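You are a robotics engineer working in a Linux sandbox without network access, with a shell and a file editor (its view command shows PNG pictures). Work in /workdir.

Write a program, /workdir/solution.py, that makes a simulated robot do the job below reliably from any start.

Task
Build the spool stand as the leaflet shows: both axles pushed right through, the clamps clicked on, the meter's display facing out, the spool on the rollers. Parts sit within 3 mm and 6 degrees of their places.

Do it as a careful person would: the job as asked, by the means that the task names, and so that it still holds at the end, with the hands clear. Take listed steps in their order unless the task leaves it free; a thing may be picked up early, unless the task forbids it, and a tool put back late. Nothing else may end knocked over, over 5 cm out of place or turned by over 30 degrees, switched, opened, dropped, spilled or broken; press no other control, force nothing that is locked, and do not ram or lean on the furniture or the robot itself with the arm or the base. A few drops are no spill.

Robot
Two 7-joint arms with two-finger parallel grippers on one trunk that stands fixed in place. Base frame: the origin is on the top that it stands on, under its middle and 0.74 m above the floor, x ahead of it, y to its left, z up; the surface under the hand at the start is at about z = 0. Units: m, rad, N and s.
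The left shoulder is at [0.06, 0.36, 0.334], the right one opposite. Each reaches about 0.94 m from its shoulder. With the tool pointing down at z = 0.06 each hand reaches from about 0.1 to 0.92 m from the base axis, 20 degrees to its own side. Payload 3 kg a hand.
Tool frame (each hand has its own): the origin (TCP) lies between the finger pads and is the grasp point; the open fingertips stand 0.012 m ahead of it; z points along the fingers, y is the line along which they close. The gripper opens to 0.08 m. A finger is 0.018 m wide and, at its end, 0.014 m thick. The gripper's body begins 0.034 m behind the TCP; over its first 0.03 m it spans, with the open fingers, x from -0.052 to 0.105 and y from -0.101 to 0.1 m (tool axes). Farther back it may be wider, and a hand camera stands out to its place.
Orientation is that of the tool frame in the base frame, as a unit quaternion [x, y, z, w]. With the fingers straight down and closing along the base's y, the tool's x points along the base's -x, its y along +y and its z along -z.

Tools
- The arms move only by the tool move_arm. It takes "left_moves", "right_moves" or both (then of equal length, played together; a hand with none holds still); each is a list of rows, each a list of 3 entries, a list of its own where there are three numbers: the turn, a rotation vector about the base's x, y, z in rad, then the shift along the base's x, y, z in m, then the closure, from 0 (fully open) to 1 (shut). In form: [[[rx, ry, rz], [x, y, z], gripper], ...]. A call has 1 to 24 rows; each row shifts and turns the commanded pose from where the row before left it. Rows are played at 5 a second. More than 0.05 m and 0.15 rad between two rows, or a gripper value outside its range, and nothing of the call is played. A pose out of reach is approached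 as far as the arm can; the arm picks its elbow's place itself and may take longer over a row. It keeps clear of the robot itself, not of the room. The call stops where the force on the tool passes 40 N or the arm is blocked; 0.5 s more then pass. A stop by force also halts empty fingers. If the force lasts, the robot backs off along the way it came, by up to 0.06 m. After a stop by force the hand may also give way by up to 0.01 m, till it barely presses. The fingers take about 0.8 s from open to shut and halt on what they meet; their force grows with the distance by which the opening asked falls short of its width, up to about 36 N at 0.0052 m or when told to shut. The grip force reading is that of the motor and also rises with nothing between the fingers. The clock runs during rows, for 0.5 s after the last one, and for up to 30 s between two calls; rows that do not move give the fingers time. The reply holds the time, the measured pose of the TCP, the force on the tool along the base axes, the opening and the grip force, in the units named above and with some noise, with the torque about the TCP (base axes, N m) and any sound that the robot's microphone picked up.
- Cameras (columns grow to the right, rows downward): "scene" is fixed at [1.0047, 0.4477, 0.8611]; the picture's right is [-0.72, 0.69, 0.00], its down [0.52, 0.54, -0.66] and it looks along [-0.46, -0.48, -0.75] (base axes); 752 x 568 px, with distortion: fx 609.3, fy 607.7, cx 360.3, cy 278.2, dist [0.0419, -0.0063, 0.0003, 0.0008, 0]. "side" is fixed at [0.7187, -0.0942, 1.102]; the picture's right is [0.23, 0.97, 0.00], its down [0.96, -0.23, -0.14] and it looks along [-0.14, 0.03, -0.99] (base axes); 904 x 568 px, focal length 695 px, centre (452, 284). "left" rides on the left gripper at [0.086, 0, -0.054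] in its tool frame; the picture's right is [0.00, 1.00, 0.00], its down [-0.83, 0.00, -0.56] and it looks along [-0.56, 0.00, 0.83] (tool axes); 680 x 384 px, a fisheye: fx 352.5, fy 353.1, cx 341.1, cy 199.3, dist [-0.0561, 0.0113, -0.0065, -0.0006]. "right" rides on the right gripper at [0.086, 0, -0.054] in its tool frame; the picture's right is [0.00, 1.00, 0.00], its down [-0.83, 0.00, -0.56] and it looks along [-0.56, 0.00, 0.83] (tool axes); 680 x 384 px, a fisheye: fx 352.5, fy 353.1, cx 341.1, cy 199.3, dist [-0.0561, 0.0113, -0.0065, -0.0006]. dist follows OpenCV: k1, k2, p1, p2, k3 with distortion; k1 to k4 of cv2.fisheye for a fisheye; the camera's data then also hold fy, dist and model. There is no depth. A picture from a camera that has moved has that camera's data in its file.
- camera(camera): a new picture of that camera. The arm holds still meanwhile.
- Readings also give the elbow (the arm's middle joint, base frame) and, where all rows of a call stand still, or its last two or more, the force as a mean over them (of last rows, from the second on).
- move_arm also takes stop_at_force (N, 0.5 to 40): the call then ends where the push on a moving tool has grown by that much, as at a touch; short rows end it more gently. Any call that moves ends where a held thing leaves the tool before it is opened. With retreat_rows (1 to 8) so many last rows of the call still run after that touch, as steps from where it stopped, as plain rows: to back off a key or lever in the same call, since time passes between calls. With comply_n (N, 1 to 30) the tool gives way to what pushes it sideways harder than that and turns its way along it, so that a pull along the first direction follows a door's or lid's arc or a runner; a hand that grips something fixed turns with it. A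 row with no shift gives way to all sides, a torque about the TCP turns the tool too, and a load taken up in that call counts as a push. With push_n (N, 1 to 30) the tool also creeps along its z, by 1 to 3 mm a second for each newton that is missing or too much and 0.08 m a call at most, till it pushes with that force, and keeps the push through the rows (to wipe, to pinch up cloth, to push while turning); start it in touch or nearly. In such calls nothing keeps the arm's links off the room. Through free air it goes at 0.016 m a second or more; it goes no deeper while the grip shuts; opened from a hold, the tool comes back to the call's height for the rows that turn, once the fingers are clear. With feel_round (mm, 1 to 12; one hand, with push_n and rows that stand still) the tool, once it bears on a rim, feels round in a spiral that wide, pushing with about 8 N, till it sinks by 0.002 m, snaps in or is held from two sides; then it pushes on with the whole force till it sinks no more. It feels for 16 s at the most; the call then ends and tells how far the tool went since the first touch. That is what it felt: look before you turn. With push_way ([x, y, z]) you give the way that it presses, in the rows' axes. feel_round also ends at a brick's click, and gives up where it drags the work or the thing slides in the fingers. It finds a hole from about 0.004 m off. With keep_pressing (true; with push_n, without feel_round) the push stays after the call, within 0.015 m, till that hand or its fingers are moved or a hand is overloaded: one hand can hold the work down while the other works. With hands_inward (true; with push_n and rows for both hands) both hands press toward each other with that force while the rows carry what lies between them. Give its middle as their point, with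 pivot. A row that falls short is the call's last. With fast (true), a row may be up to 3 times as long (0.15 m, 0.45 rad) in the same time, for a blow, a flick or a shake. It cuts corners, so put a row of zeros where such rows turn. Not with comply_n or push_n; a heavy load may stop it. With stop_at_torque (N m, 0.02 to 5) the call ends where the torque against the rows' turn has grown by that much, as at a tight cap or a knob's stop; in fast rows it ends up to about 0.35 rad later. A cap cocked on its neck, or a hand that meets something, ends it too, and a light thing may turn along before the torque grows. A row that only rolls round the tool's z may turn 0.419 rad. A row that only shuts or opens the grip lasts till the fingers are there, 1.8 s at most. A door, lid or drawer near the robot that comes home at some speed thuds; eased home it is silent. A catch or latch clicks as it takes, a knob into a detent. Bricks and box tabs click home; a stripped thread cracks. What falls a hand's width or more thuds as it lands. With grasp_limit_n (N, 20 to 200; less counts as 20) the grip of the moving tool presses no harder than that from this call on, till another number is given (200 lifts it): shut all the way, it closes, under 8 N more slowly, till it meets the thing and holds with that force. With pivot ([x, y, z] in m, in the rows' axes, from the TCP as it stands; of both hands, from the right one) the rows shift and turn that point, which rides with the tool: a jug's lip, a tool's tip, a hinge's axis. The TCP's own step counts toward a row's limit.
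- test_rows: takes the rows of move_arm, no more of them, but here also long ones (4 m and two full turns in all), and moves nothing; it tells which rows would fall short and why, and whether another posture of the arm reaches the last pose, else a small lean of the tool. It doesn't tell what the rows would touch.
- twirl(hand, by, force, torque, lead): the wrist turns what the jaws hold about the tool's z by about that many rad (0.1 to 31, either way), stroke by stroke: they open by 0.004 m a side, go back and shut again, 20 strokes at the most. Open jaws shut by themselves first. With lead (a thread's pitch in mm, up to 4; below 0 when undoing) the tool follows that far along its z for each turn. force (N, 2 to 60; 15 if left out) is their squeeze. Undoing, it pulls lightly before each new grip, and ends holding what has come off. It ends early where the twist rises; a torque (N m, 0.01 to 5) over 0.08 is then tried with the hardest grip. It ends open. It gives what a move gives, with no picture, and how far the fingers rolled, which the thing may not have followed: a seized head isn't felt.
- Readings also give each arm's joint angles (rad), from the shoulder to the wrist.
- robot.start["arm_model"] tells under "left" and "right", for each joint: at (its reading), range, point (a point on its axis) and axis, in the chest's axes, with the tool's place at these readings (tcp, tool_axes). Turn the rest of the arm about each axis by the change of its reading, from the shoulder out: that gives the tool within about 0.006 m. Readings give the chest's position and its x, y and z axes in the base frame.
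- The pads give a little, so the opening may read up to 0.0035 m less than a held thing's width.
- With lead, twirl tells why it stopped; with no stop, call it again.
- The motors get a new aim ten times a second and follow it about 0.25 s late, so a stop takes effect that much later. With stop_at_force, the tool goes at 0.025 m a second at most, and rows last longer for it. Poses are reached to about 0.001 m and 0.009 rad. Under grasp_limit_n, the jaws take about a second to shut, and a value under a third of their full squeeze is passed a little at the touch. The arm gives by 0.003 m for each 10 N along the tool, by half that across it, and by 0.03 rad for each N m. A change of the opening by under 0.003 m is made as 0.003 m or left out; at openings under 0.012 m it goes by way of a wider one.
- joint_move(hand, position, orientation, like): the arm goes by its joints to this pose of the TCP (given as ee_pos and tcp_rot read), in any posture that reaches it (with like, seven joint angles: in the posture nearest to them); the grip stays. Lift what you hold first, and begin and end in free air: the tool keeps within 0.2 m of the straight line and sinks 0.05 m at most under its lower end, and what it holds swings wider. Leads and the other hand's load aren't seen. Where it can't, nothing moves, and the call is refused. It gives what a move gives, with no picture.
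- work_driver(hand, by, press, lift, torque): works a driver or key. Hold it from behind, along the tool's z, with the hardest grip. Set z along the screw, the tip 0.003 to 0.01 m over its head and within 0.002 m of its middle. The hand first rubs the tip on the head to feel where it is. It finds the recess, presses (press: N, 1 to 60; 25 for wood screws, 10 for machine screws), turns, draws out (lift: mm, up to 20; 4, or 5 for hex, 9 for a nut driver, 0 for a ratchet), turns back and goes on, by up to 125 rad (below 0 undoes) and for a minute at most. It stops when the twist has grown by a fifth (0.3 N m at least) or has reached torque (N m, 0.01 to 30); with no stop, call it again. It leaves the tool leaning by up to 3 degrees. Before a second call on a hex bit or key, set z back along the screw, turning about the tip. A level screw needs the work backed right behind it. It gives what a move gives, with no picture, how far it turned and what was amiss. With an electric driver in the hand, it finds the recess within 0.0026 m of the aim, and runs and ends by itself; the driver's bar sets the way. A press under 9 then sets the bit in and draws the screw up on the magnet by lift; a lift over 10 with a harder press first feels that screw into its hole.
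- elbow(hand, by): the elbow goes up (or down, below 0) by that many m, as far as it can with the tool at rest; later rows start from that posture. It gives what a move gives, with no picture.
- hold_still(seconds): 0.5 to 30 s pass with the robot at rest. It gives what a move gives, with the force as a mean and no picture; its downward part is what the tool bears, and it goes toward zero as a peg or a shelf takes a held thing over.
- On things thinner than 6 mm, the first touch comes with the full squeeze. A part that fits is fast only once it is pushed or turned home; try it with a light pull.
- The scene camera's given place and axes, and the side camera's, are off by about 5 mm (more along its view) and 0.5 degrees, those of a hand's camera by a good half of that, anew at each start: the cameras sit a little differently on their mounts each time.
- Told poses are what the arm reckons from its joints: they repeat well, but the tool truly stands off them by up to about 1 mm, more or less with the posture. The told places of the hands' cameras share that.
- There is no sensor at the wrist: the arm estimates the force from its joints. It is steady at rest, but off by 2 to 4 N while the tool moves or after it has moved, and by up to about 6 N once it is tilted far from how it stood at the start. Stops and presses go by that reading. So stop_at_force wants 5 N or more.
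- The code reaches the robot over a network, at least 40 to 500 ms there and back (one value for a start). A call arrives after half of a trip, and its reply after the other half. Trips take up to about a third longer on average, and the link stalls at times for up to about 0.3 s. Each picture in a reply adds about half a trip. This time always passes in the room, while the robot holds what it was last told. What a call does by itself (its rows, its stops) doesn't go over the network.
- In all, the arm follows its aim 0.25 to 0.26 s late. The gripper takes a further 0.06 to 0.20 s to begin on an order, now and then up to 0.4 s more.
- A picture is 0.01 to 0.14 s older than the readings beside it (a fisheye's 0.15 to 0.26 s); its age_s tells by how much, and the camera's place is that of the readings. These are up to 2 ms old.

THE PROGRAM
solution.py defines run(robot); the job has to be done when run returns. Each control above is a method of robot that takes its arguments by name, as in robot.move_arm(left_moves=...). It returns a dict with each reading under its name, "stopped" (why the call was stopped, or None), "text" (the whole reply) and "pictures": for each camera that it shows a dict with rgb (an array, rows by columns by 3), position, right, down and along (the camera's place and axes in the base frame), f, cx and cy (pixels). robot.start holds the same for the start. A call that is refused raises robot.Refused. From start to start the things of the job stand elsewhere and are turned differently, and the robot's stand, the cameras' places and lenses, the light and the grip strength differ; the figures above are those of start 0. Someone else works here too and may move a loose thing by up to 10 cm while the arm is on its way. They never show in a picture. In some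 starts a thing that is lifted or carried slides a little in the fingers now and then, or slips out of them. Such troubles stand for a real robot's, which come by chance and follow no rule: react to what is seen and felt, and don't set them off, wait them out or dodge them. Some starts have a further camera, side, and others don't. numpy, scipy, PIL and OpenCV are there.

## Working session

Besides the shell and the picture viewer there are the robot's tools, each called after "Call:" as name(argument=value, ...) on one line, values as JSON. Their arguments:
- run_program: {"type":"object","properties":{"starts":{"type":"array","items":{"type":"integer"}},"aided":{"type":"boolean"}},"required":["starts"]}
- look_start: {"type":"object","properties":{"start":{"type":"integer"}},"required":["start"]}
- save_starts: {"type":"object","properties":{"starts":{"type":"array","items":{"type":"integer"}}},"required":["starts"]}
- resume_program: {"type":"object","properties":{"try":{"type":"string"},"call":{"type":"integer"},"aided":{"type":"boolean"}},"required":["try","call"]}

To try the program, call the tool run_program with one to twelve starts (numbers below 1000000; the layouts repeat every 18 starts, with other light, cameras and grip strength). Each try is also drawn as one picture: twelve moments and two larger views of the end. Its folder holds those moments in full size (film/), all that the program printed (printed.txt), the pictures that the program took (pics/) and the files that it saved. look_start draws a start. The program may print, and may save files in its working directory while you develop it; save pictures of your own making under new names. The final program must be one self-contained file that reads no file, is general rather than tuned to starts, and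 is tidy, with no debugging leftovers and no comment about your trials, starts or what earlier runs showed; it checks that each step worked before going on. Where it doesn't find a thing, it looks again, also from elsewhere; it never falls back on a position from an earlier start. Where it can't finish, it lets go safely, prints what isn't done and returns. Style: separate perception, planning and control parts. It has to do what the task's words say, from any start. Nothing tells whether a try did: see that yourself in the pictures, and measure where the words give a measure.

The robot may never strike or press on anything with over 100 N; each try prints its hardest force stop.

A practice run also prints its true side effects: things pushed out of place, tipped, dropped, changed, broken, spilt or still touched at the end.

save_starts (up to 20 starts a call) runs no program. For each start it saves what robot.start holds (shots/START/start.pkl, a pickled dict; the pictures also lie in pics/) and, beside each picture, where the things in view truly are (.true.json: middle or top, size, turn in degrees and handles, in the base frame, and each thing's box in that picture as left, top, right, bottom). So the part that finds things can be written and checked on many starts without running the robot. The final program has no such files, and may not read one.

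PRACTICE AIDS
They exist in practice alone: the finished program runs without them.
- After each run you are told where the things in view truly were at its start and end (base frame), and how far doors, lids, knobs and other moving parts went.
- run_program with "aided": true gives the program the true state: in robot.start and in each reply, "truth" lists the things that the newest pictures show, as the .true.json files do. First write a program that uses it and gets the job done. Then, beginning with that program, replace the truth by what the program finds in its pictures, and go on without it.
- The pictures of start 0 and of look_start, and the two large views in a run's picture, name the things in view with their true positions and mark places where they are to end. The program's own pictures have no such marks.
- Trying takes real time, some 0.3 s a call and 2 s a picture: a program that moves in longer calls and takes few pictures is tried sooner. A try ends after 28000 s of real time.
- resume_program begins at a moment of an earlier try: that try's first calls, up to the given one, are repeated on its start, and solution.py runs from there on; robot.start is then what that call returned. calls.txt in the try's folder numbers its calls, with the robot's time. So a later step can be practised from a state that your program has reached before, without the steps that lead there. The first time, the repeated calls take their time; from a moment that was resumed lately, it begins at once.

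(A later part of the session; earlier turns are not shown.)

```bash
cd /workdir; cat src/50_scene.py src/60_kinematics.py
```

```text
# ---------------------------------------------------------------------------------------------
# Perception: what is where
# ---------------------------------------------------------------------------------------------

DBG = 0
NOTE = lambda *a: None
def find_mount(shots):
    """How a hand's camera sits off its told place, from pictures of its open jaws and the tool's poses."""
    pictures = [Picture(data) for data, _ in shots]
    for picture, (_, tool) in zip(pictures, shots):
        picture.pose = invert(tool) @ picture.pose
    pads, _ = fit_edges(Body(PADS, np.eye(4)), pictures, [Body(BETWEEN_PADS, np.eye(4))], (2.5, 2.5, 2.5, .1, .1, .1))
    return invert(pictures[0].pose) @ invert(pads) @ pictures[0].pose


@dataclass(eq=False)
class Part(Body):
    kind: Kind
    step: Step = None
    held: bool = False
    failures: int = 0
    display_seen: bool = False


def levelled(kind, pose, within):
    """The pose set level if it is close to a way of lying on level ground, else None."""
    ups = [pose[:3, :3] @ alike @ unit(rest) for alike in kind.alike for rest in kind.rests]
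    tilt = swing(highest((up[2], up) for up in ups), Z)
    return moved(pose, rotation=tilt, about=carry(pose, kind.shape.middle)) if np.linalg.norm(tilt) < within else None


def nearest_alike(kind, pose, wanted):
    """Of the poses in which a part looks and fits as in a given one, the one turned least from `wanted`."""
    return highest((np.trace(wanted[:3, :3].T @ pose[:3, :3] @ alike), pose @ make_pose(rotation=alike))
                   for alike in kind.alike)


def display_contrast(pose, picture, others):
    """How much brighter a picture shows the meter's display than the strip under it; 0 if it shows neither."""
    patches = [carry(pose, np.roll(flat_grid(np.linspace(-17, 17, 12), np.linspace(*span, 4), 7.5), 1, -1).reshape(-1, 3) * MM)
               for span in ((16, 28), (3, 9))]
    patches = [patch[picture.shows(patch, others)] for patch in patches]
    if pose[:3, 0] @ unit(picture.eye - pose[:3, 3]) < 0.3 or min(map(len, patches)) < 16:
        return 0.0
    display, strip = (np.percentile(sample(picture.rgb, picture.project(patch[None]))[..., 1], 60) for patch in patches)
    return float(np.log((display + 5) / (strip + 5)))


def orient_meter(meter, picture, others):
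    """Turns the meter's pose the way round in which a picture shows its display, if it does."""
    middle = METER.shape.middle * (0, 1, 1)
    poses = [meter.pose @ make_pose(middle - flip @ middle, flip) for flip in both_ends(turns(X, 2))]
    contrasts = [display_contrast(pose, picture, others) for pose in poses]
    NOTE("display", meter, meter.pose, max(contrasts), contrasts)
    if max(contrasts) > 0.3:
        meter.pose, meter.display_seen = poses[np.argmax(contrasts)], True
    elif meter.pose[2, 0] > 0.8:
        meter.pose = poses[1]


class Scene:
    """The bench and the parts on it, as the pictures have shown them."""

    def __init__(self, pictures):
        self.board = find_board(pictures)
        self.fixtures = [Body(LABEL, self.board), Body(WALL, self.board), Body(TRUNK, np.eye(4))]
        self.leaflet = []
        self.parts = []
        self.lost = []

    @property
    def base(self):
        return next((part for part in self.parts if part.kind is BASE), None)

    @property
    def seated(self):
        return [part for part in self.parts if part.step]

    def loose(self, kind):
        return [part for part in self.parts if part.kind is kind and not part.step]

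    def bodies(self, *without):
        return [body for body in (*self.fixtures, *self.leaflet, *self.parts) if body not in without]

    def obstacles(self, *without):
        """What a hand has to keep clear of."""
        held = [part for part in self.parts if part.held]
        return [Body(BOARD, self.board), *self.bodies(*without, *held)]

    def ground(self, point):
        return BOARD_TOP * covers(BOARD, self.board, point)

    def views(self, pictures, part=None):
        """The pictures' evidence about a known part, or about things that are not known yet."""
        for picture in pictures:
            if picture.classes is None:
                picture.classes = classify(picture, self.board)
        return [Evidence(picture, self.bodies(part), part is None) for picture in pictures]

    def quality(self, body, found, views):
        """How sure it is that a body is there, from its colours and the share of its edges found; sure over 0."""
        in_reach = covers(BENCH, self.board, body.middle) and TRUNK.distance(body.middle[None])[0] > 0.04
        colours = standing_out(body, views) if in_reach else -1
        return min(colours - 0.15, found - 0.4) + (colours + found - 1) / 4

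    def candidates(self, kind, pictures, count):
        """Up to `count` poses at which the pictures show things of a kind that are not known yet."""
        views, scored, chosen = self.views(pictures), [], {}
        for place in likely_places(kind, views, self.board, 2 * count + 4):
            sure = [body for body, quality in chosen.items() if quality > 0.35]
            near = [view for view in views if view.picture.shows(place[None], view.known)[0]]
            near = sorted(near, key=lambda view: np.linalg.norm(view.picture.eye - place))[:3]
            if len(sure) >= count or not near or any(body.gap_to_points(place[None], 1) < 8 * MM for body in sure):
                continue
            for pose in match_at(kind, place, self.ground(place), near):
                if standing_out(Body(kind.shape, pose), near) > -0.1:
                    pose, found = self.fit(kind, pose, [view.picture for view in near], self.bodies(), (3, 3, 3, 4, 4, 4))
                    scored.append((self.quality(Body(kind.shape, pose), found, near), Body(kind.shape, pose)))
                    DBG and print(kind.name, place, six(pose), "found %.2f col %.2f q %.2f" % (found, standing_out(scored[-1][1], near), scored[-1][0]))
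            chosen = {}
            for quality, body in sorted(scored, key=lambda pair: -pair[0]):
                if quality > 0 and len(chosen) < count and not any(body.overlaps(other) for other in chosen):
                    chosen[body] = quality
        DBG is None and print(kind.name[:3], np.array(list(chosen.values())), end=" ")
        return [body.pose for body in chosen]

    @staticmethod
    def fit(kind, pose, pictures, others, spread):
        pose, found = fit_edges(Body(kind.shape, pose), pictures, others, spread)
        level = levelled(kind, pose, 6 * DEG)
        if level is not None:
            level, found_level = fit_edges(Body(kind.shape, level), pictures, others, (1, 1, 1, 0.1, 0.1, 1))
            if found_level > found - 0.08:
                return level, found_level
        return pose, found

    def search(self, kind, pictures):
        """Adds the parts of a kind that are still missing, as far as the pictures show them."""
        wanted = 1 if kind is BASE else sum(step.kind is kind for step in STEPS)
        missing = wanted - sum(part.kind is kind for part in self.parts)
        found = [Part(kind.shape, pose, kind) for pose in self.candidates(kind, pictures, missing)] if missing else []
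        self.parts += found
        return found

    def search_leaflet(self, pictures):
        self.leaflet = []
        for pose in self.candidates(FIGURE, pictures, 1):
            frame = make_pose(carry(pose, FIGURE.shape.middle))
            pose, _ = fit_edges(Body(SHEET, pose), pictures, self.bodies(), (4, 4, 1, 0.3, 0.3, 4), frame)
            self.leaflet = [Body(LEAFLET, pose)]

    def search_all(self, pictures):
        """Looks for everything that is missing, the most telling things first."""
        if not self.leaflet:
            self.search_leaflet(pictures)
        for kind in (SPOOL, BASE, CHEEK, CLAMP, GUIDE, AXLE, CARTRIDGE, ROLLER, METER, BEARING):
            self.search(kind, pictures)

    def forget(self, part):
        self.parts.remove(part)
        self.lost.append(part)

    def confirm(self, part, pictures, spread=(4, 4, 3, 4, 4, 4)):
        """Fits a loose part anew; if the pictures don't show it there, it is forgotten."""
        pose, found = self.fit(part.kind, part.pose, pictures, self.bodies(part), spread)
        colours = agreement(Body(part.shape, pose), self.views(pictures, part))
        NOTE("confirm", part, pose, found, colours)
        if found < 0.45 or colours < 0.15:
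            self.forget(part)
            raise Trouble(f"the {part.kind.name} is not where it was")
        part.pose = pose

    def seat(self, step):
        """The pose in which a step's part is to end."""
        place = np.array(step.place) * MM
        seat = self.base.pose @ make_pose(place)
        cheeks = [nearest_alike(CHEEK, part.pose, seat) @ make_pose(place - np.array(part.step.place) * MM)
                  for part in self.seated if part.kind is CHEEK and part.step.place[1] * place[1] >= 0]
        if cheeks and any(step.follows):
            shift = np.mean([carry(invert(seat), cheek[:3, 3]) for cheek in cheeks], axis=0) * step.follows
            seat = moved(seat @ make_pose(shift), rotation=turn_between(seat, cheeks[0]) * Z * (len(cheeks) == 1))
        return seat

    def misfit(self, part, step):
        """How far a part is from its seat: in mm along the way that it goes in and across that, and in degrees."""
        seat = self.base.pose @ make_pose(np.array(step.place) * MM)
        pose = nearest_alike(part.kind, part.pose, seat)
        offset, rotation = carry(invert(seat), pose[:3, 3]) / MM, turn_between(seat, pose)
        if len(part.kind.alike) > 2:
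            rotation = swing(seat[:3, 1], pose[:3, 1])
        return -offset @ step.way, np.linalg.norm(np.cross(offset, step.way)), np.linalg.norm(rotation) / DEG

    def follow_stand(self, pictures, spread=(3, 3, 1.5, 0.2, 0.2, 2)):
        """Fits the base anew, with all that sits in it; tells whether the pictures show it there."""
        base = self.base
        pose, found = fit_edges(base, pictures, self.bodies(base), spread)
        NOTE("stand", base, pose, found, 0)
        if found < 0.4:
            return False
        change = levelled(BASE, pose, np.pi) @ invert(base.pose)
        for part in (base, *self.seated):
            part.pose = change @ part.pose
        for part in self.seated:
            if part.kind is CHEEK:
                pose, found = fit_edges(part, pictures, self.bodies(part), (0.6, 0.6, 0.2, 0.1, 0.1, 0.5))
                NOTE("cheek", part, pose, found, 0)
                part.pose = pose if found > 0.4 else part.pose
        return True

    def in_place(self, part, step, short=0.0):
        """Whether a part is in a step's place, or at most so many mm short of it."""
        along, across, turned = self.misfit(part, step)
        NOTE("misfit", part, part.pose, 0, (along, across, turned))
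        return -3 < along < 2.5 + short and across < 2.8 and turned < 5

    def fit_load(self, part, picture, tool):
        """Finds a held part anew, since it may have slid or swung between the pads."""
        fits, views = [], self.views([picture], part)
        for slide, swung, doubt in ((0.6, 0.6, 0.0), (3, 4, 0.1), (9, 18, 0.16)):
            pose, found = fit_edges(part, [picture], self.bodies(part), (slide, 0.3, slide, 0.5, swung, 0.5), tool)
            colours = agreement(Body(part.shape, pose), views)
            NOTE("load", part, pose, found, colours)
            if found > 0.4 and colours > 0.1:
                fits.append((found + colours / 3 - doubt, pose))
        part.pose = highest(fits) if fits else part.pose
        NOTE("held", part, part.pose, 0, 0)
        return bool(fits)

    def fit_seated(self, part, step, picture):
        """Whether a picture shows a part in its place."""
        part.pose = nearest_alike(part.kind, self.seat(step), part.pose)
        part.pose, found = fit_edges(part, [picture], self.bodies(part), (1.5, 1.5, 2, 1.5, 1.5, 1.5))
        colours = agreement(part, self.views([picture], part))
        NOTE("seated", part, part.pose, found, colours)
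        return found > 0.35 and colours > 0 and self.in_place(part, step)


# ---------------------------------------------------------------------------------------------
# Planning: the arm's postures
# ---------------------------------------------------------------------------------------------

class Chain:
    """An arm's kinematics, for many postures at once."""
    ELBOW_SWINGS = (0.0, -0.45, 0.45, -0.9, 0.9)

    def __init__(self, model, chest):
        self.rest = np.array(model["at"])
        self.low, self.high = np.array(model["range"]).T
        self.points, self.axes = carry(chest, model["point"]), np.array(model["axis"]) @ chest[:3, :3].T
        self.tool = chest @ make_pose(model["tcp"], Rotation.from_matrix(model["tool_axes"]).as_matrix().T)

    def forward(self, postures):
        """The joints' points and axes, and the tool's poses."""
        poses, points, axes = np.tile(np.eye(4), (len(postures), 1, 1)), [], []
        for point, axis, change in zip(self.points, self.axes, (postures - self.rest).T):
            points.append(poses[:, :3, :3] @ point + poses[:, :3, 3])
            axes.append(poses[:, :3, :3] @ axis)
            link = np.tile(np.eye(4), (len(postures), 1, 1))
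            link[:, :3, :3] = turn(np.outer(change, unit(axis)))
            link[:, :3, 3] = point - link[:, :3, :3] @ point
            poses = poses @ link
        return np.stack(points, 1), np.stack(axes, 1), poses @ self.tool

    def solve(self, goals, third):
        """Postures that reach poses with the third joint held, and whether they do."""
        postures = np.tile([0, 0.3, 0, 2.0, 0, 1.0, 0], (len(goals), 1))
        postures[:, 2] = third
        wanted, have = (poses[:, :3, 3] - self.points[0] for poses in (goals, self.forward(postures)[2]))
        postures[:, 0] = np.arctan2(np.cross(have, wanted) @ self.axes[0], (have * wanted)[:, :2].sum(1))
        free = [0, 1, 3, 4, 5]
        for _ in range(16):
            points, axes, poses = self.forward(postures)
            tip, along = poses[:, None, :3, 3], poses[:, None, :3, 2]
            miss = np.hstack([goals[:, :3, 3] - tip[:, 0], 0.3 * (goals[:, :3, 2] - along[:, 0])])
            slopes = np.dstack([np.cross(axes, tip - points), 0.3 * np.cross(axes, along)])[:, free]
            step = np.linalg.solve(slopes @ slopes.transpose(0, 2, 1) + 1e-3 * np.eye(5), slopes @ miss[..., None])
            postures[:, free] += step[..., 0] / np.maximum(1, 2 * np.abs(step).max(1))
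            postures = np.clip(postures, self.low, self.high)
        have, wanted = poses[:, :3, 0], goals[:, :3, 0]
        roll = np.arctan2((np.cross(have, wanted) * axes[:, 6]).sum(1), (have * wanted).sum(1))
        middle = (self.low[6] + self.high[6]) / 2
        postures[:, 6] = middle + (roll - middle + np.pi) % (2 * np.pi) - np.pi
        return postures, np.linalg.norm(miss, axis=1) < 2 * MM

    def postures(self, goals, obstacles):
        """The easiest posture for each pose, and its strain; that is infinite where there is none."""
        count = len(self.ELBOW_SWINGS)
        postures, reached = self.solve(np.repeat(goals, count, 0), np.tile(self.ELBOW_SWINGS, len(goals)))
        room = np.minimum(postures - self.low, self.high - postures)
        strain = (2 * np.exp(-room / 0.15).sum(1) + 4 * np.exp(-room[:, 6] / 0.3) + postures[:, 2] ** 2
                  + 0.15 * postures[:, 4] ** 2 + 3 * np.exp(-(postures[:, 3] - 0.5) / 0.2))
        points = self.forward(postures)[0]
        links = np.stack([points[:, 3] + share * (points[:, 4] - points[:, 3]) for share in (0, 0.35, 0.7, 1)]
                         + [points[:, 6]], 1).reshape(-1, 3)
        gaps = np.min([links[:, 2], *(body.shape.distance(carry(invert(body.pose), links)) for body in obstacles)], 0)
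        gaps = gaps.reshape(len(postures), -1).min(1)
        strain += 3 * np.exp(-(gaps - 0.08) / 0.025)
        strain = np.where(reached & (room.min(1) > 0.08) & (gaps > 0.08), strain, np.inf).reshape(-1, count)
        return postures.reshape(-1, count, 7)[np.arange(len(goals)), strain.argmin(1)], strain.min(1)
```

```bash
cd /workdir; cat src/70_planning.py src/80_control.py
```

```text
# ---------------------------------------------------------------------------------------------
# Planning: routes, viewpoints and grasps
# ---------------------------------------------------------------------------------------------

def tilt(pose):
    """The angle between the fingers and straight down."""
    return float(np.arccos(np.clip(-pose[2, 2], -1, 1)))


def backed(pose, by):
    """The tool's pose drawn back along its fingers."""
    return moved(pose, -by * pose[:3, 2])


def clearance(bodies, obstacles, limit):
    """How far some bodies keep from the bench's top and from the obstacles, up to a limit."""
    for body in bodies:
        limit = body.gap(obstacles, min(limit, body.corners[:, 2].min()))
    return limit


def plan_route(arm, goal, posture, obstacles, floor):
    """Poses that take the tool to a goal on a straight line seen from above, as low over a floor as is safe."""
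    count = 2 + int(max(distance(arm.aim, goal) / 0.025, np.abs(posture - arm.joints).max() / 0.12))
    shares = np.linspace(0, 1, count)[:, None]
    poses = arm.chain.forward(arm.joints + shares * (posture - arm.joints))[2]
    poses[:, :3, 3] = arm.aim[:3, 3] + shares * (goal - arm.aim)[:3, 3]
    poses[0], poses[-1] = arm.aim, goal
    rises = np.zeros(count)
    for k, pose in enumerate(poses):
        while True:
            bodies = arm.bodies(moved(pose, rises[k] * Z))
            if min(body.corners[:, 2].min() for body in bodies) > floor and clearance(bodies, obstacles, 0.02) > 0.011:
                break
            rises[k] += 0.008
            if pose[2, 3] + rises[k] > 0.5:
                raise Trouble("there is no free way for the hand")
    heights = poses[:, 2, 3] + rises
    heights = np.max([np.r_[heights[0], heights[:-1]], heights, np.r_[heights[1:], heights[-1]]], axis=0)
    if rises.any():
        poses[:, 2, 3] = np.minimum(np.maximum.accumulate(heights), np.maximum.accumulate(heights[::-1])[::-1])
    return [*poses, goal]


def view_pose(target, far, rotation):
    """The tool's pose with which its camera looks at a point from so far away."""
    return make_pose(target - rotation @ (CAMERA + far * SIGHT), rotation)


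def plan_view(arms, target, far, obstacles, unlike=(), facing=None, lowest=0.0, near=None):
    """An arm and a pose to look at a point: unlike some earlier pictures, from a given side, near a given pose."""
    rotations = [yaw @ turn(lean * DEG * Y) @ DOWN for yaw in turns(Z, 12) for lean in (-15, 5, 25, 45)]
    poses = np.array([view_pose(target, far, rotation) for rotation in rotations])
    sights = poses[:, :3, :3] @ SIGHT
    costs = sum((8 * np.maximum(sights @ unit(target - picture.eye) - 0.7, 0) for picture in unlike), 3 * (1 + sights[:, 2]))
    if facing is not None:
        costs = costs + 6 * (1 + sights @ facing)
    if near is not None:
        costs = costs + [angle(pose, near) for pose in poses]
    options = []
    for arm in arms:
        postures, strains = arm.chain.postures(poses, obstacles)
        efforts = costs + strains + 0.15 * np.abs(postures - arm.joints).sum(1) + 0.1 * (1 + poses[:, 0, 0])
        options += [(effort, arm, pose) for effort, pose in zip(efforts, poses) if np.isfinite(effort) and pose[2, 3] > lowest]
    for _, arm, pose in sorted(options, key=lambda option: option[0]):
        eye = carry(pose, CAMERA)
        hidden = any(body.hides(eye, (target + 0.03 * unit(eye - target))[None]) for body in obstacles)
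        if not hidden and clearance(arm.bodies(pose), obstacles, 0.03) > 0.02:
            return arm, pose
    raise Trouble("there is no place to look from")


@dataclass(eq=False)
class Grasp:
    """The tool's pose in a part's frame, with its grip and with how little it is liked."""
    pose: np.ndarray
    grip: Grip
    cost: float = 0.0


@lru_cache(maxsize=None)
def grasps_of(kind):
    grasps = []
    for rank, grip in enumerate(kind.grips):
        for sign, spin, back in itertools.product(SIGNS, turns(Y, 24), grip.backs):
            pose = make_pose(np.array(grip.spot) * MM, turn(swing(Y, sign * grip.axis)) @ spin)
            grasps.append(Grasp(backed(pose, back * MM), grip, grip.cost + 0.3 * grip.backs.index(back)))
    return grasps


class Site:
    """A part's pose among obstacles, and the shifts by which it is brought there or taken away."""

    def __init__(self, body, alike, shifts, obstacles):
        self.body, self.alike, self.shifts, self.obstacles = body, alike, shifts, obstacles
        self.rooms = {}

    def room(self, tool, grip):
        """The room (mm) that open jaws can leave on each side of the part; 0 if there is none."""
        key = (tool.round(4) + 0.0).tobytes(), grip.width
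        if key not in self.rooms:
            self.rooms[key] = self._room(tool, grip)
        return self.rooms[key]

    def _room(self, tool, grip):
        hands = (Body(hand_shape(int(grip.width)), moved(tool, shift)) for shift in self.shifts)
        if not all(clearance([hand], self.obstacles, MM) > 0 for hand in hands):
            return 0
        for room, margin in ((grip.room, 2.5 * MM), (5, 1.5 * MM), (3, 0.2 * MM)):
            hands = (Body(hand_shape(opening_for(grip, room)), backed(tool, by)) for by in (0, 0.015, 0.04))
            if all(clearance([hand], [self.body, *self.obstacles], margin) >= margin for hand in hands):
                return room
        return 0

    def reaches(self, arms, grasps):
        """The ways in which the arms can reach grasps on the part, as upright as its like poses allow."""
        poses = np.array([self.body.pose @ make_pose(rotation=alike) for alike in self.alike])
        tools = poses @ np.array([grasp.pose for grasp in grasps])[:, None]
        downs = -tools[..., 2, 2]
        which, like = np.nonzero((downs > np.cos(64 * DEG)) & (downs > downs.max(1, keepdims=True) - 0.04))
        tools, reaches = tools[which, like], []
        _, first, same = np.unique(tools.round(4).reshape(-1, 16) + 0.0, True, True, axis=0)
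        for arm in arms if len(tools) else ():
            postures, strains = arm.chain.postures(tools[first], self.obstacles)
            costs = (strains + 0.05 * np.abs(postures - arm.joints).sum(1))[same.ravel()]
            reaches += [Reach(arm, grasps[k], tool, cost + 3 * tilt(tool) ** 2, self)
                        for k, tool, cost in zip(which, tools, costs) if np.isfinite(cost)]
        return reaches


def opening_for(grip, room):
    return int(min(grip.width + 2 * room, WIDEST))


@dataclass(eq=False)
class Reach:
    """An arm's tool at a grasp on a part."""
    arm: "Arm"
    grasp: Grasp
    tool: np.ndarray
    cost: float
    site: Site

    @property
    def opening(self):
        return opening_for(self.grasp.grip, self.site.room(self.tool, self.grasp.grip))

    @property
    def tightness(self):
        return {0: np.inf, 3: 1.0, 5: 0.3}.get(self.site and self.site.room(self.tool, self.grasp.grip), 0.0)


def pick_site(part, scene):
    return Site(part, [np.eye(3)], [0.02 * Z], scene.obstacles(part))


def seat_site(part, step, scene):
    seat = scene.seat(step)
    out = -seat[:3, :3] @ step.way * MM
    return Site(Body(part.shape, moved(seat, out * step.drop)), part.kind.alike,
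                [out * step.depth / 2, out * step.depth, step.rise * Z], scene.obstacles(part))


def cheapest(options, extra, most=3000):
    """Of (cost, option) pairs, the option that costs least with its extra cost, which is slow to find."""
    best, least = None, np.inf
    for cost, option in sorted(options, key=lambda pair: pair[0])[:most]:
        if cost < least and cost + (more := extra(option)) < least:
            best, least = option, cost + more
    return best


def plan_direct(picks, seats):
    """A reach to pick a part up with, with which the same hand can also seat it."""
    seats_by_grasp = {}
    for seat in seats:
        seats_by_grasp.setdefault((seat.arm, seat.grasp), []).append(seat)
    options = [(pick.grasp.cost + pick.cost + seat.cost, (pick, seat))
               for pick in picks for seat in seats_by_grasp.get((pick.arm, pick.grasp), ())]
    pair = cheapest(options, lambda pair: np.inf if np.isinf(pair[0].tightness) else sum(r.tightness for r in pair))
    return pair and pair[0]


def plan_seat(arm, step, scene):
    """The reach with which a hand can seat the part that it holds."""
    reaches = seat_site(arm.load, step, scene).reaches([arm], [arm.grasp])
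    return cheapest([(reach.cost, reach) for reach in reaches], lambda reach: reach.tightness)


def hands_fit(giving, taking):
    """Whether a second hand can take a part from the first; the fingers may come close, the rest may not."""
    for by, margin in ((0.0, 1.5 * MM), (0.012, 1.5 * MM), (0.04, 8 * MM)):
        for still, moving in ((giving, taking), (taking, giving)):
            holding = Body(hand_shape(int(still.grip.width)), still.pose)
            coming = Body(hand_shape(opening_for(moving.grip, 6)), backed(moving.pose, by))
            if holding.gap([coming], margin) < margin:
                return False
    return Body(HAND_BODY, giving.pose).gap([Body(HAND_BODY, taking.pose)], 10 * MM) >= 10 * MM


def plan_meeting(giver, giving, taker, taking, shape, scene):
    """The pose, low over a free piece of the board, in which a part can be handed over; None if there is none."""
    left, right = (grasp.pose[:3, 2] for grasp in (giving, taking)[::1 if giver.side == "left" else -1])
    upright = turn(swing(unit(right - left), Y))
    obstacles = scene.obstacles()
    spots = carry(scene.board, [(0.02, y, z) for y in (-0.22, -0.14, 0, 0.14, 0.22) for z in (0.12, 0.16, 0.21)])
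    risks = [15 * spot[2] + sum(3 if part is scene.base else 0.4 for part in scene.parts if not part.held
                                and part.gap_to_points(spot[None] * (1, 1, 0), 1) < 0.05) for spot in spots]
    rotations = [turn(yaw * DEG * Z) @ roll @ upright for yaw in (-30, 0, 30) for roll in turns(Y, 12)]
    poses = np.array([make_pose(spot - r @ shape.middle, r) for spot in spots for r in rotations])
    costs = np.repeat(risks, len(rotations))
    hands = [(giver, giving, giving.pose), (taker, taking, taking.pose), (taker, taking, backed(taking.pose, 0.12))]
    for arm, _, tool in hands:
        tools = poses @ tool
        worth = np.isfinite(costs) & (tools[:, 2, 2] < 0.15)
        costs[~worth] = np.inf
        if worth.any():
            costs[worth] += arm.chain.postures(tools[worth], obstacles)[1]

    def blocked(pose):
        bodies = [Body(hand_shape(WIDEST), pose @ tool) for _, _, tool in hands]
        return np.inf if clearance([Body(shape, pose), *bodies], obstacles, 0.02) < 0.02 else 0

    return cheapest([pair for pair in zip(costs, poses) if np.isfinite(pair[0])], blocked, 150)


def plan_handover(picks, seats, shape, scene):
    """A reach to pick a part up with, one of the other arm to seat it with, and the pose in which it is passed."""
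    def fitting(reaches, most):
        best = {}
        for reach in sorted(reaches, key=lambda reach: reach.grasp.cost + reach.cost):
            if len(best) < most and (reach.arm, reach.grasp) not in best and np.isfinite(reach.tightness):
                best[reach.arm, reach.grasp] = reach
        return [(reach.grasp.cost + reach.cost + reach.tightness, reach) for reach in best.values()]

    options = []
    for (first, pick), (second, seat) in itertools.product(fitting(picks, 60), fitting(seats, 120)):
        giving, taking = pick.grasp.pose, seat.grasp.pose
        facing = giving[:3, 2] @ taking[:3, 2]
        if pick.arm is not seat.arm and facing < 0.3:
            options.append((first + second + abs(facing + 0.5) - 20 * distance(giving, taking), pick, seat))
    fits = (pair for _, *pair in sorted(options, key=lambda option: option[0])[:600]
            if hands_fit(pair[0].grasp, pair[1].grasp))
    for pick, seat in itertools.islice(fits, 12):
        meeting = plan_meeting(pick.arm, pick.grasp, seat.arm, seat.grasp, shape, scene)
        if meeting is not None:
            return pick, seat, meeting
    raise Trouble("there is no way to take hold of it")


# ---------------------------------------------------------------------------------------------
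# Control
# ---------------------------------------------------------------------------------------------

def tool_at_start(robot, side):
    return make_pose(robot.start[f"{side}_ee_pos"], Rotation.from_quat(robot.start[f"{side}_tcp_rot"]).as_matrix())


class Slip(Trouble):
    """A part has left the hand."""

    def __init__(self, part):
        super().__init__(f"the {part.kind.name} slipped out of the hand")
        self.part = part


class Arm:
    """One arm with its gripper and camera, and the part that it holds."""

    def __init__(self, robot, side):
        start = robot.start
        self.robot, self.side, self.reply = robot, side, start
        chest = make_pose(start["chest position"], Rotation.from_matrix(start["chest axes"]).as_matrix().T)
        self.chain = Chain(start["arm_model"][side], chest)
        self.aim, self.opening, self.mount = self.pose, WIDEST, np.eye(4)
        self.load, self.grasp = None, None

    def read(self, name):
        return np.array(self.reply[f"{self.side}_{name}"])

    @property
    def pose(self):
        return make_pose(self.read("ee_pos"), Rotation.from_quat(self.read("tcp_rot")).as_matrix())

    @property
    def joints(self):
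        return self.read("joint angles")

    @property
    def width(self):
        return float(self.read("grip_width")) / MM

    @property
    def holds(self):
        """Whether the jaws stand as far apart as the grasp is wide."""
        return 0.6 * self.grasp.grip.width < self.width < self.grasp.grip.width + 3

    def bodies(self, pose):
        """The hand and its load with the tool at a pose."""
        hand = Body(hand_shape(round(max(self.width, self.opening))), pose)
        return [hand, Body(self.load.shape, pose @ invert(self.grasp.pose))] if self.load else [hand]

    def photograph(self):
        return self.robot.camera(camera=self.side)["pictures"][self.side]

    def look(self):
        return Picture(self.photograph(), self.mount, [Body(fingers_shape(round(self.width)), self.pose)])

    def play(self, poses, step=0.045, wait=0, touch=None):
        """Moves the tool through poses. With `touch` (N) it stops at a touch, and tells whether it got through."""
        rows, closure = [], 1 - self.opening / WIDEST
        for start, end in zip([self.aim, *poses], poses):
            rotation, shift = turn_between(start, end), (end - start)[:3, 3]
            count = int(np.ceil(max(np.linalg.norm(shift) / step, np.linalg.norm(rotation) / 0.14) - 1e-6))
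            rows += [[(rotation / count).tolist(), (shift / count).tolist(), closure] for _ in range(count)]
        rows += [[[0, 0, 0], [0, 0, 0], closure]] * wait
        stopped, options = None, {"stop_at_force": touch} if touch else {}
        while rows and not stopped:
            self.reply = self.robot.move_arm(**{f"{self.side}_moves": rows[:24]}, **options)
            rows, stopped = rows[24:], self.reply["stopped"]
        self.aim = poses[-1] if len(poses) else self.aim
        fell_short = distance(self.aim, self.pose) > 0.02
        if stopped or fell_short:
            self.aim = self.pose
        if self.load:
            self.load.pose = self.pose @ invert(self.grasp.pose)
            if not self.holds or "left the tool" in (stopped or ""):
                part, self.load = self.load, None
                raise Slip(part)
        if stopped and not (touch and "as much as was asked" in stopped):
            raise Trouble(f"the {self.side} arm was stopped: {stopped}")
        if fell_short and not stopped:
            raise Trouble(f"the {self.side} arm fell short")
        return not stopped

    def shift(self, vector, **options):
        return self.play([moved(self.aim, vector)], **options)

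    def settle(self, goal, way, within):
        """Corrects the aim until the tool and its load read as being in line with a pose."""
        marks = carry(invert(self.pose), self.load.corners) if self.load else np.zeros((1, 3))
        for _ in range(5):
            shift, rotation = (goal - self.pose)[:3, 3], turn_between(self.pose, goal)
            if np.linalg.norm(np.cross(carry(goal, marks) - carry(self.pose, marks), way), axis=1).max() < within:
                return
            rotation *= np.abs(rotation) > 0.35 * DEG
            self.play([moved(self.aim, 0.8 * (shift - way * (shift @ way)), 0.6 * rotation)], wait=1)

    def set_jaws(self, opening):
        self.opening = opening
        self.play([], wait=2)

    def take(self, part, grasp):
        """Closes in on a part from a little way back, and grips it."""
        goal, opening = part.pose @ grasp.pose, self.opening
        self.play([backed(goal, 0.03)], step=0.01, wait=1)
        self.settle(goal, goal[:3, 2], 0.7 * MM)
        self.shift(goal[:3, 2] * (goal[:3, 2] @ (goal - self.pose)[:3, 3]), step=0.004, wait=1, touch=8)
        self.grasp = Grasp(invert(part.pose) @ self.pose, grasp.grip)
        if distance(self.pose, goal) < 3.5 * MM:
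            self.set_jaws(0)
            if self.holds:
                self.load, part.held = part, True
                return
        self.let_go(opening)
        raise Trouble(f"the {self.side} hand missed the {part.kind.name}")

    def let_go(self, opening):
        """Opens the jaws and draws back along the fingers."""
        if self.load:
            self.load.held, self.load = False, None
        self.set_jaws(opening)
        self.shift(-0.045 * self.aim[:3, 2], step=0.012, wait=2)
```

```bash
cd /workdir; cat src/90_job.py; cat dev/notes.py dev/hooks.py dev/build.sh
```

```text
# ---------------------------------------------------------------------------------------------
# The job
# ---------------------------------------------------------------------------------------------

# Where on the board the hands look to see all of the bench.
SURVEY = [(-0.09, 0.05), (0.08, 0.17), (-0.09, 0.29), (0.08, 0.41),
          (0.08, -0.41), (-0.09, -0.29), (0.08, -0.17), (-0.09, -0.05)]
# By how many mm a part is set off its reckoned way when it has not gone in, try after try.
NUDGES = [(0, 0), (0, 0), (1, 0), (-1, 0), (0, 1), (0, -1), (2, 0), (-2, 0)]
# How high over the bench a hand travels: with a load, which may slip, and without one.
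LOW, HIGH = 0.028, 0.15
ATTEMPTS = 6


class Job:
    def __init__(self, robot):
        self.robot = robot
        self.arms = [Arm(robot, side) for side in ("left", "right")]
        self.busy = self.arms[0]
        self.scene = Scene([Picture(data) for data in robot.start["pictures"].values()])
        self.tries = dict.fromkeys(STEPS, 0)

    def other(self, arm):
        return self.arms[arm is self.arms[0]]

    def go(self, arm, goal, floor=LOW, wait=2):
        """Takes a hand to a pose over whatever is in the way."""
        obstacles = self.scene.obstacles()
        postures, strains = arm.chain.postures(goal[None], obstacles)
        if not np.isfinite(strains[0]):
            raise Trouble(f"the {arm.side} arm can't reach there")
        arm.play(plan_route(arm, goal, postures[0], obstacles, floor), wait=wait)
        NOTE("go", None, goal, 0, (postures[0], arm.joints))

    def park(self, arm):
        self.go(arm, make_pose((0.48, 0.42 if arm.side == "left" else -0.40, 0.33), DOWN), HIGH, wait=0)

    def take_turn(self, arm):
        """Clears the other hand away to its own side."""
        if arm is not self.busy:
            self.park(self.busy)
        self.busy = arm

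    # Looking

    def look_at(self, target, far, arms=None, **wishes):
        """A picture of a point from above, by an empty hand."""
        arms = [arm for arm in arms or self.arms if not arm.load]
        arm, pose = plan_view(arms, target, far, self.scene.obstacles(), **wishes)
        self.take_turn(arm)
        self.go(arm, pose, HIGH)
        return arm.look()

    def survey(self):
        """Looks the bench over with both hands, and finds out how their cameras sit."""
        shots = {arm: [(self.robot.start["pictures"][arm.side], tool_at_start(self.robot, arm.side))] for arm in self.arms}
        for x, y in SURVEY:
            target = carry(self.scene.board, (x, y, 0))
            for arm in self.arms[::1 if y > 0 else -1]:
                try:
                    _, pose = plan_view([arm], target, 0.41, self.scene.obstacles(), lowest=0.28)
                except Trouble:
                    continue
                self.take_turn(arm)
                arm.opening = WIDEST
                self.go(arm, pose, HIGH)
                shots[arm].append((arm.photograph(), arm.pose))
                break
        pictures = []
        for arm in self.arms:
            arm.mount = find_mount(shots[arm])
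            NOTE("mount", None, arm.mount, 0, arm.side)
            pictures += [Picture(data, arm.mount, [Body(fingers_shape(WIDEST), tool)]) for data, tool in shots[arm][1:]]
        self.scene.search_all(pictures)
        return pictures

    def look_round(self, kind, place, far):
        """Whether a missing part shows in pictures of a place from two sides."""
        try:
            pictures = [self.look_at(place, far)]
            pictures.append(self.look_at(place, far, unlike=pictures))
        except Trouble:
            return False
        return bool(self.scene.search(kind, pictures))

    def hunt(self, kind):
        """Finds a missing part: near where it was last, or else anywhere on the bench."""
        lost = [part for part in self.scene.lost if part.kind is kind]
        if lost and self.look_round(kind, lost[-1].middle * (1, 1, 0), 0.3):
            return
        views = self.scene.views(self.survey())
        if self.scene.loose(kind) or any(self.look_round(kind, place, 0.25)
                                         for place in likely_places(kind, views, self.scene.board, 5)):
            return
        raise Trouble(f"no {kind.name} is to be seen")

    def see_display(self, meter, picture):
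        """Looks at both faces of the meter, as far as they can be seen, until its display shows."""
        orient_meter(meter, picture, self.scene.bodies(meter))
        for facing in (meter.pose[:3, 0], -meter.pose[:3, 0]):
            if not meter.display_seen and abs(facing[2]) < 0.7:
                picture = self.look_at(meter.middle, 0.22, facing=facing)
                self.scene.confirm(meter, [picture])
                orient_meter(meter, picture, self.scene.bodies(meter))

    def show_display(self, arm):
        """Holds the meter up before the other hand's camera, to see which way round it is."""
        meter, viewer = arm.load, self.other(arm)
        for side, spin in itertools.product((1, -1), turns(X, 4)):
            view = view_pose(METER.shape.middle, 0.2, spin @ turn(swing(SIGHT, -side * X)))
            meeting = plan_meeting(arm, arm.grasp, viewer, Grasp(view, None), meter.shape, self.scene)
            if meeting is not None and not meter.display_seen:
                self.go(arm, meeting @ arm.grasp.pose)
                self.come_up(viewer, meeting @ view)
                picture, hand = viewer.look(), arm.bodies(arm.pose)[0]
                meter.pose, _ = fit_edges(meter, [picture], [hand], (3, 3, 3, 3, 3, 3))
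                orient_meter(meter, picture, [hand])
                arm.grasp = Grasp(invert(meter.pose) @ arm.pose, arm.grasp.grip)
                self.draw_away(viewer)
        if not meter.display_seen:
            raise Trouble("the meter's display is not to be seen")

    # Handling

    def plan_pick(self, part, step):
        picks = pick_site(part, self.scene).reaches(self.arms, grasps_of(part.kind))
        seats = seat_site(part, step, self.scene).reaches(self.arms, grasps_of(part.kind))
        return plan_direct(picks, seats) or plan_handover(picks, seats, part.shape, self.scene)[0]

    def fetch(self, step):
        """Finds a part for a step and picks it up, unless it turns out to sit in its place already."""
        scene = self.scene
        if not scene.loose(step.kind):
            self.hunt(step.kind)
        part = min(scene.loose(step.kind), key=lambda part: part.failures + distance(part.pose, scene.seat(step)))
        part.failures += 1
        far = 0.22 + part.shape.radius
        try:
            reach = self.plan_pick(part, step)
            overview = self.look_at(part.middle, far, [reach.arm], near=reach.tool, lowest=HIGH)
        except Trouble:
            overview = self.look_at(part.middle, far, lowest=HIGH)
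        viewer = self.busy
        scene.confirm(part, [overview])
        if scene.in_place(part, step) and not step.clicks:
            part.step = step
            return
        if part.kind is METER:
            self.see_display(part, overview)
        reach = self.plan_pick(part, step)
        arm = reach.arm
        self.take_turn(arm)
        arm.opening = reach.opening
        self.go(arm, backed(reach.tool, 0.045), LOW if arm is viewer else HIGH)
        close, planned = arm.look(), part.pose
        scene.confirm(part, [close, overview] if arm is viewer else [close], (2.5, 2.5, 2.5, 2, 2, 2))
        if distance(planned, part.pose) > 8 * MM:
            raise Trouble(f"the {part.kind.name} has moved")
        arm.take(part, reach.grasp)
        arm.shift(0.02 * Z, step=0.01)

    def come_up(self, arm, goal):
        """Brings a hand to the other one, along its fingers."""
        self.go(arm, backed(goal, 0.075), HIGH, wait=0)
        arm.play([goal], step=0.02, wait=2)

    def draw_away(self, arm):
        arm.shift(-0.075 * arm.aim[:3, 2], step=0.03)
        self.park(arm)

    def hand_over(self, giver, step):
        """Passes a part to the other hand, in a grasp with which that one can seat it."""
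        part, taker = giver.load, self.other(giver)
        holding = Reach(giver, giver.grasp, giver.pose, 0.0, None)
        seats = seat_site(part, step, self.scene).reaches([taker], grasps_of(part.kind))
        _, reach, meeting = plan_handover([holding], seats, part.shape, self.scene)
        self.go(giver, meeting @ giver.grasp.pose)
        if not self.scene.fit_load(part, giver.look(), giver.pose):
            raise Trouble(f"the {part.kind.name} is not to be seen in the hand")
        taker.opening = opening_for(reach.grasp.grip, 6)
        self.come_up(taker, backed(part.pose @ reach.grasp.pose, 0.045))
        try:
            part.pose, found = fit_edges(part, [taker.look()], giver.bodies(giver.pose)[:1], (2, 2, 2, 1, 1, 1))
            NOTE("hand", part, part.pose, found, 0)
            taker.take(part, reach.grasp)
        except Trouble:
            self.draw_away(taker)
            raise
        giver.load = None
        giver.let_go(opening_for(giver.grasp.grip, 6))
        self.draw_away(giver)
        self.busy = taker

    def take_bearings(self, arm):
        """Finds the stand and the hand's load in one picture."""
        part, picture = arm.load, arm.look()
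        if not self.scene.follow_stand([picture]):
            raise Trouble("the stand is not where it was")
        if not self.scene.fit_load(part, picture, arm.pose):
            raise Trouble(f"the {part.kind.name} is not to be seen in the hand")
        arm.grasp = Grasp(invert(part.pose) @ arm.pose, arm.grasp.grip)

    def line_up(self, arm, step):
        """Holds a part over its place; gives the reach that seats it, or None if the hand's grasp has none."""
        for count in range(5):
            reach = plan_seat(arm, step, self.scene)
            view = reach and moved(reach.tool, step.rise * Z)
            if not reach or count and distance(view, arm.pose) < 8 * MM and angle(view, arm.pose) < 5 * DEG:
                return reach
            self.go(arm, view)
            self.take_bearings(arm)
        raise Trouble("the part does not stay put in the hand")

    def insert(self, arm, step, reach):
        """Takes a part into its place and lets it go; if it does not go in, it is drawn out again."""
        part, axes, above = arm.load, self.scene.base.pose[:3, :3], arm.aim
        way, travel = axes @ step.way, (step.depth - step.drop + 2) * MM
        nudge = np.array(NUDGES[self.tries[step] % len(NUDGES)]) @ (axes[:, 0], np.cross(way, axes[:, 0])) * MM
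        self.tries[step] += 1
        entry = moved(reach.tool, nudge - way * travel)
        over = moved(entry, (above - entry)[2, 3] * Z)
        arm.play([over, entry], step=0.02, wait=1)
        arm.settle(entry, way, 0.7 * MM)
        entry = arm.aim
        arm.shift(way * (way @ (reach.tool - arm.pose)[:3, 3]), step=step.pace * MM, wait=1, touch=step.touch)
        short = (reach.tool - arm.pose)[:3, 3] @ way
        NOTE("push", part, part.pose, short / MM, (arm.reply["stopped"], arm.read("force"), invert(reach.tool) @ arm.pose))
        if short < 2 * MM and (not step.clicks or self.click(arm, way)):
            self.take_bearings(arm)
            if self.scene.in_place(part, step, step.drop):
                arm.let_go(reach.opening)
                self.check_seated(arm, part, step)
                return
        arm.play([entry, over], step=0.008)
        raise Trouble(f"the {part.kind.name} did not go in")

    @staticmethod
    def click(arm, way):
        """Presses a part home; tells whether it clicked."""
        arm.shift(16 * MM * way, step=1.5 * MM, touch=26)
        clicked = "snap" in arm.reply["text"]
        NOTE("click", arm.load, arm.load.pose, clicked, (arm.reply["stopped"], arm.read("force")))
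        arm.play([arm.pose], wait=1)
        return clicked

    def check_seated(self, arm, part, step):
        picture = arm.look()
        if not (self.scene.follow_stand([picture]) and self.scene.fit_seated(part, step, picture)):
            raise Trouble(f"the {part.kind.name} does not sit in its place")
        part.step = step

    def work_on(self, step):
        """Takes a step as far as it will go from how things stand."""
        if not self.scene.base:
            self.hunt(BASE)
        if not self.busy.load:
            self.fetch(step)
        for _ in range(3):
            arm = self.busy
            if not arm.load:
                return
            if step.kind is METER and not arm.load.display_seen:
                self.show_display(arm)
            reach = self.line_up(arm, step)
            if reach:
                self.insert(arm, step, reach)
            else:
                self.hand_over(arm, step)

    def done(self, step):
        return any(part.step is step for part in self.scene.parts)

    def build(self):
        self.survey()
        for step in STEPS:
            for _ in range(ATTEMPTS):
                try:
                    self.work_on(step)
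                except Trouble as trouble:
                    print(f"{step.kind.name}: {trouble}")
                    NOTE("trouble", None, None, 0, str(trouble))
                    if isinstance(trouble, Slip):
                        self.scene.forget(trouble.part)
                if self.done(step):
                    break
            else:
                raise Trouble(f"the {step.kind.name} could not be put in")


def run(robot):
    job = Job(robot)
    try:
        job.build()
    except Trouble as trouble:
        print(f"Stopped: {trouble}. Not done:", ", ".join(step.kind.name for step in STEPS if not job.done(step)))
    job.park(job.busy)
"""notes.py RUN [kinds/whats filter] [-p idx,idx] : prints notes with errors against the truth; draws pictures"""
import sys; sys.path.insert(0,'/workdir/dev')
from load import *
def fmt(x):
    if isinstance(x,(float,np.floating)): return '%.2f'%x
    if isinstance(x,np.ndarray): return str(np.round(six(x),1)) if x.shape==(4,4) else str(np.round(x,2))
    if isinstance(x,(tuple,list)): return '('+' '.join(fmt(y) for y in x)+')'
    return str(x)[:60]
def truth_err(log,i,kind,pose):
    if kind is None or pose is None or kind not in KIND: return None
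    while i>0 and log[i][0]!='camera': i-=1
    m=carry(pose,KIND[kind].shape.middle); T=[t for t in (log[i][2].get('truth') or []) if kind_of(t)==kind]
    if not T: return None
    t=min(T,key=lambda t:np.linalg.norm(np.array(t['centre'])-m)); return (m-t['centre'])*1000
def picture_at(log,notes,i):
    while log[i][0]!='camera': i-=1
    side=log[i][1]['camera']; ms=[n[3] for n in notes if n[1]=='mount' and n[5]==side and n[0]<=max(i,25)]
    return Picture(unpack(log[i][2])['pictures'][side],ms[-1] if ms else np.eye(4))
if __name__=='__main__':
    log,notes=runlog(sys.argv[1]); a=sys.argv[2:]
    if a and a[0]=='-p':
        ims=[]; labs=[]
        for i in map(int,a[1].split(',')):
            ns=[n for n in notes if n[0]==i and n[2] in KIND and n[1] not in('misfit',)]
            last={}
            for n in ns: last[(n[1],n[2],len(last) if n[1]=='cheek' else 0)]=Body(KIND[n[2]].shape,n[3])
            ims.append(overlay(picture_at(log,notes,i),list(last.values()) if len(a)<3 else [])); labs.append(i)
        sheet(ims,2,labels=labs)
    else:
        lo,hi=0,1e9
        if a and ':' in a[0]: lo,hi=map(int,a.pop(0).split(':'))
        for i,what,kind,pose,x,y in notes:
            if lo<=i<=hi and (what not in('go','mount','cheek','load') and not a or what in a or kind in a and what not in('cheek',)):
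                e=truth_err(log,i,kind,pose) if what not in('push','click','misfit') else None
                print(i,what,kind or '', (str(np.round(six(pose),1)) if what in('stand','mount') else ''),fmt(x),fmt(y),'' if e is None else 'err '+str(np.round(e,1)))


# ---- development hooks (not part of the final program)
import pickle as _pk, traceback as _tb, time as _tm
_LOG = []; _NOTES = []
def _pack(r):
    r = dict(r)
    r["pictures"] = {k: dict(v, rgb=cv2.imencode(".png", np.asarray(v["rgb"]), [cv2.IMWRITE_PNG_COMPRESSION, 1])[1]) for k, v in (r.get("pictures") or {}).items()}
    return r
class _Rec:
    def __init__(s, robot):
        s._r = robot; s.start = robot.start; s.Refused = robot.Refused; _LOG.append(("start", {}, _pack(robot.start)))
    def __getattr__(s, n):
        def f(**k):
            r = getattr(s._r, n)(**k); _LOG.append((n, k, _pack(r))); return r
        return f
def NOTE(what, part, pose, a, b):
    _NOTES.append((len(_LOG) - 1, what, part and part.kind.name, None if pose is None else pose.copy(), a, b))
_run = run
def run(robot):
    t = _tm.process_time()
    try: _run(_Rec(robot))
    except Exception: print(_tb.format_exc()[-900:])
    finally:
        _pk.dump((_LOG, _NOTES), open("log.pkl", "wb"))
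        print("calls", len(_LOG) - 1, "pics", sum(c[0] == "camera" for c in _LOG), "cpu %.0f" % (_tm.process_time() - t))
#!/bin/bash
# build.sh [final]  : concatenates src/*.py (+ dev hooks unless 'final') into solution.py
cd /workdir; cat src/*.py > solution.py
[ "$1" = final ] || cat dev/hooks.py ${1:+dev/$1} >> solution.py
python -m py_compile solution.py && wc -l solution.py
```

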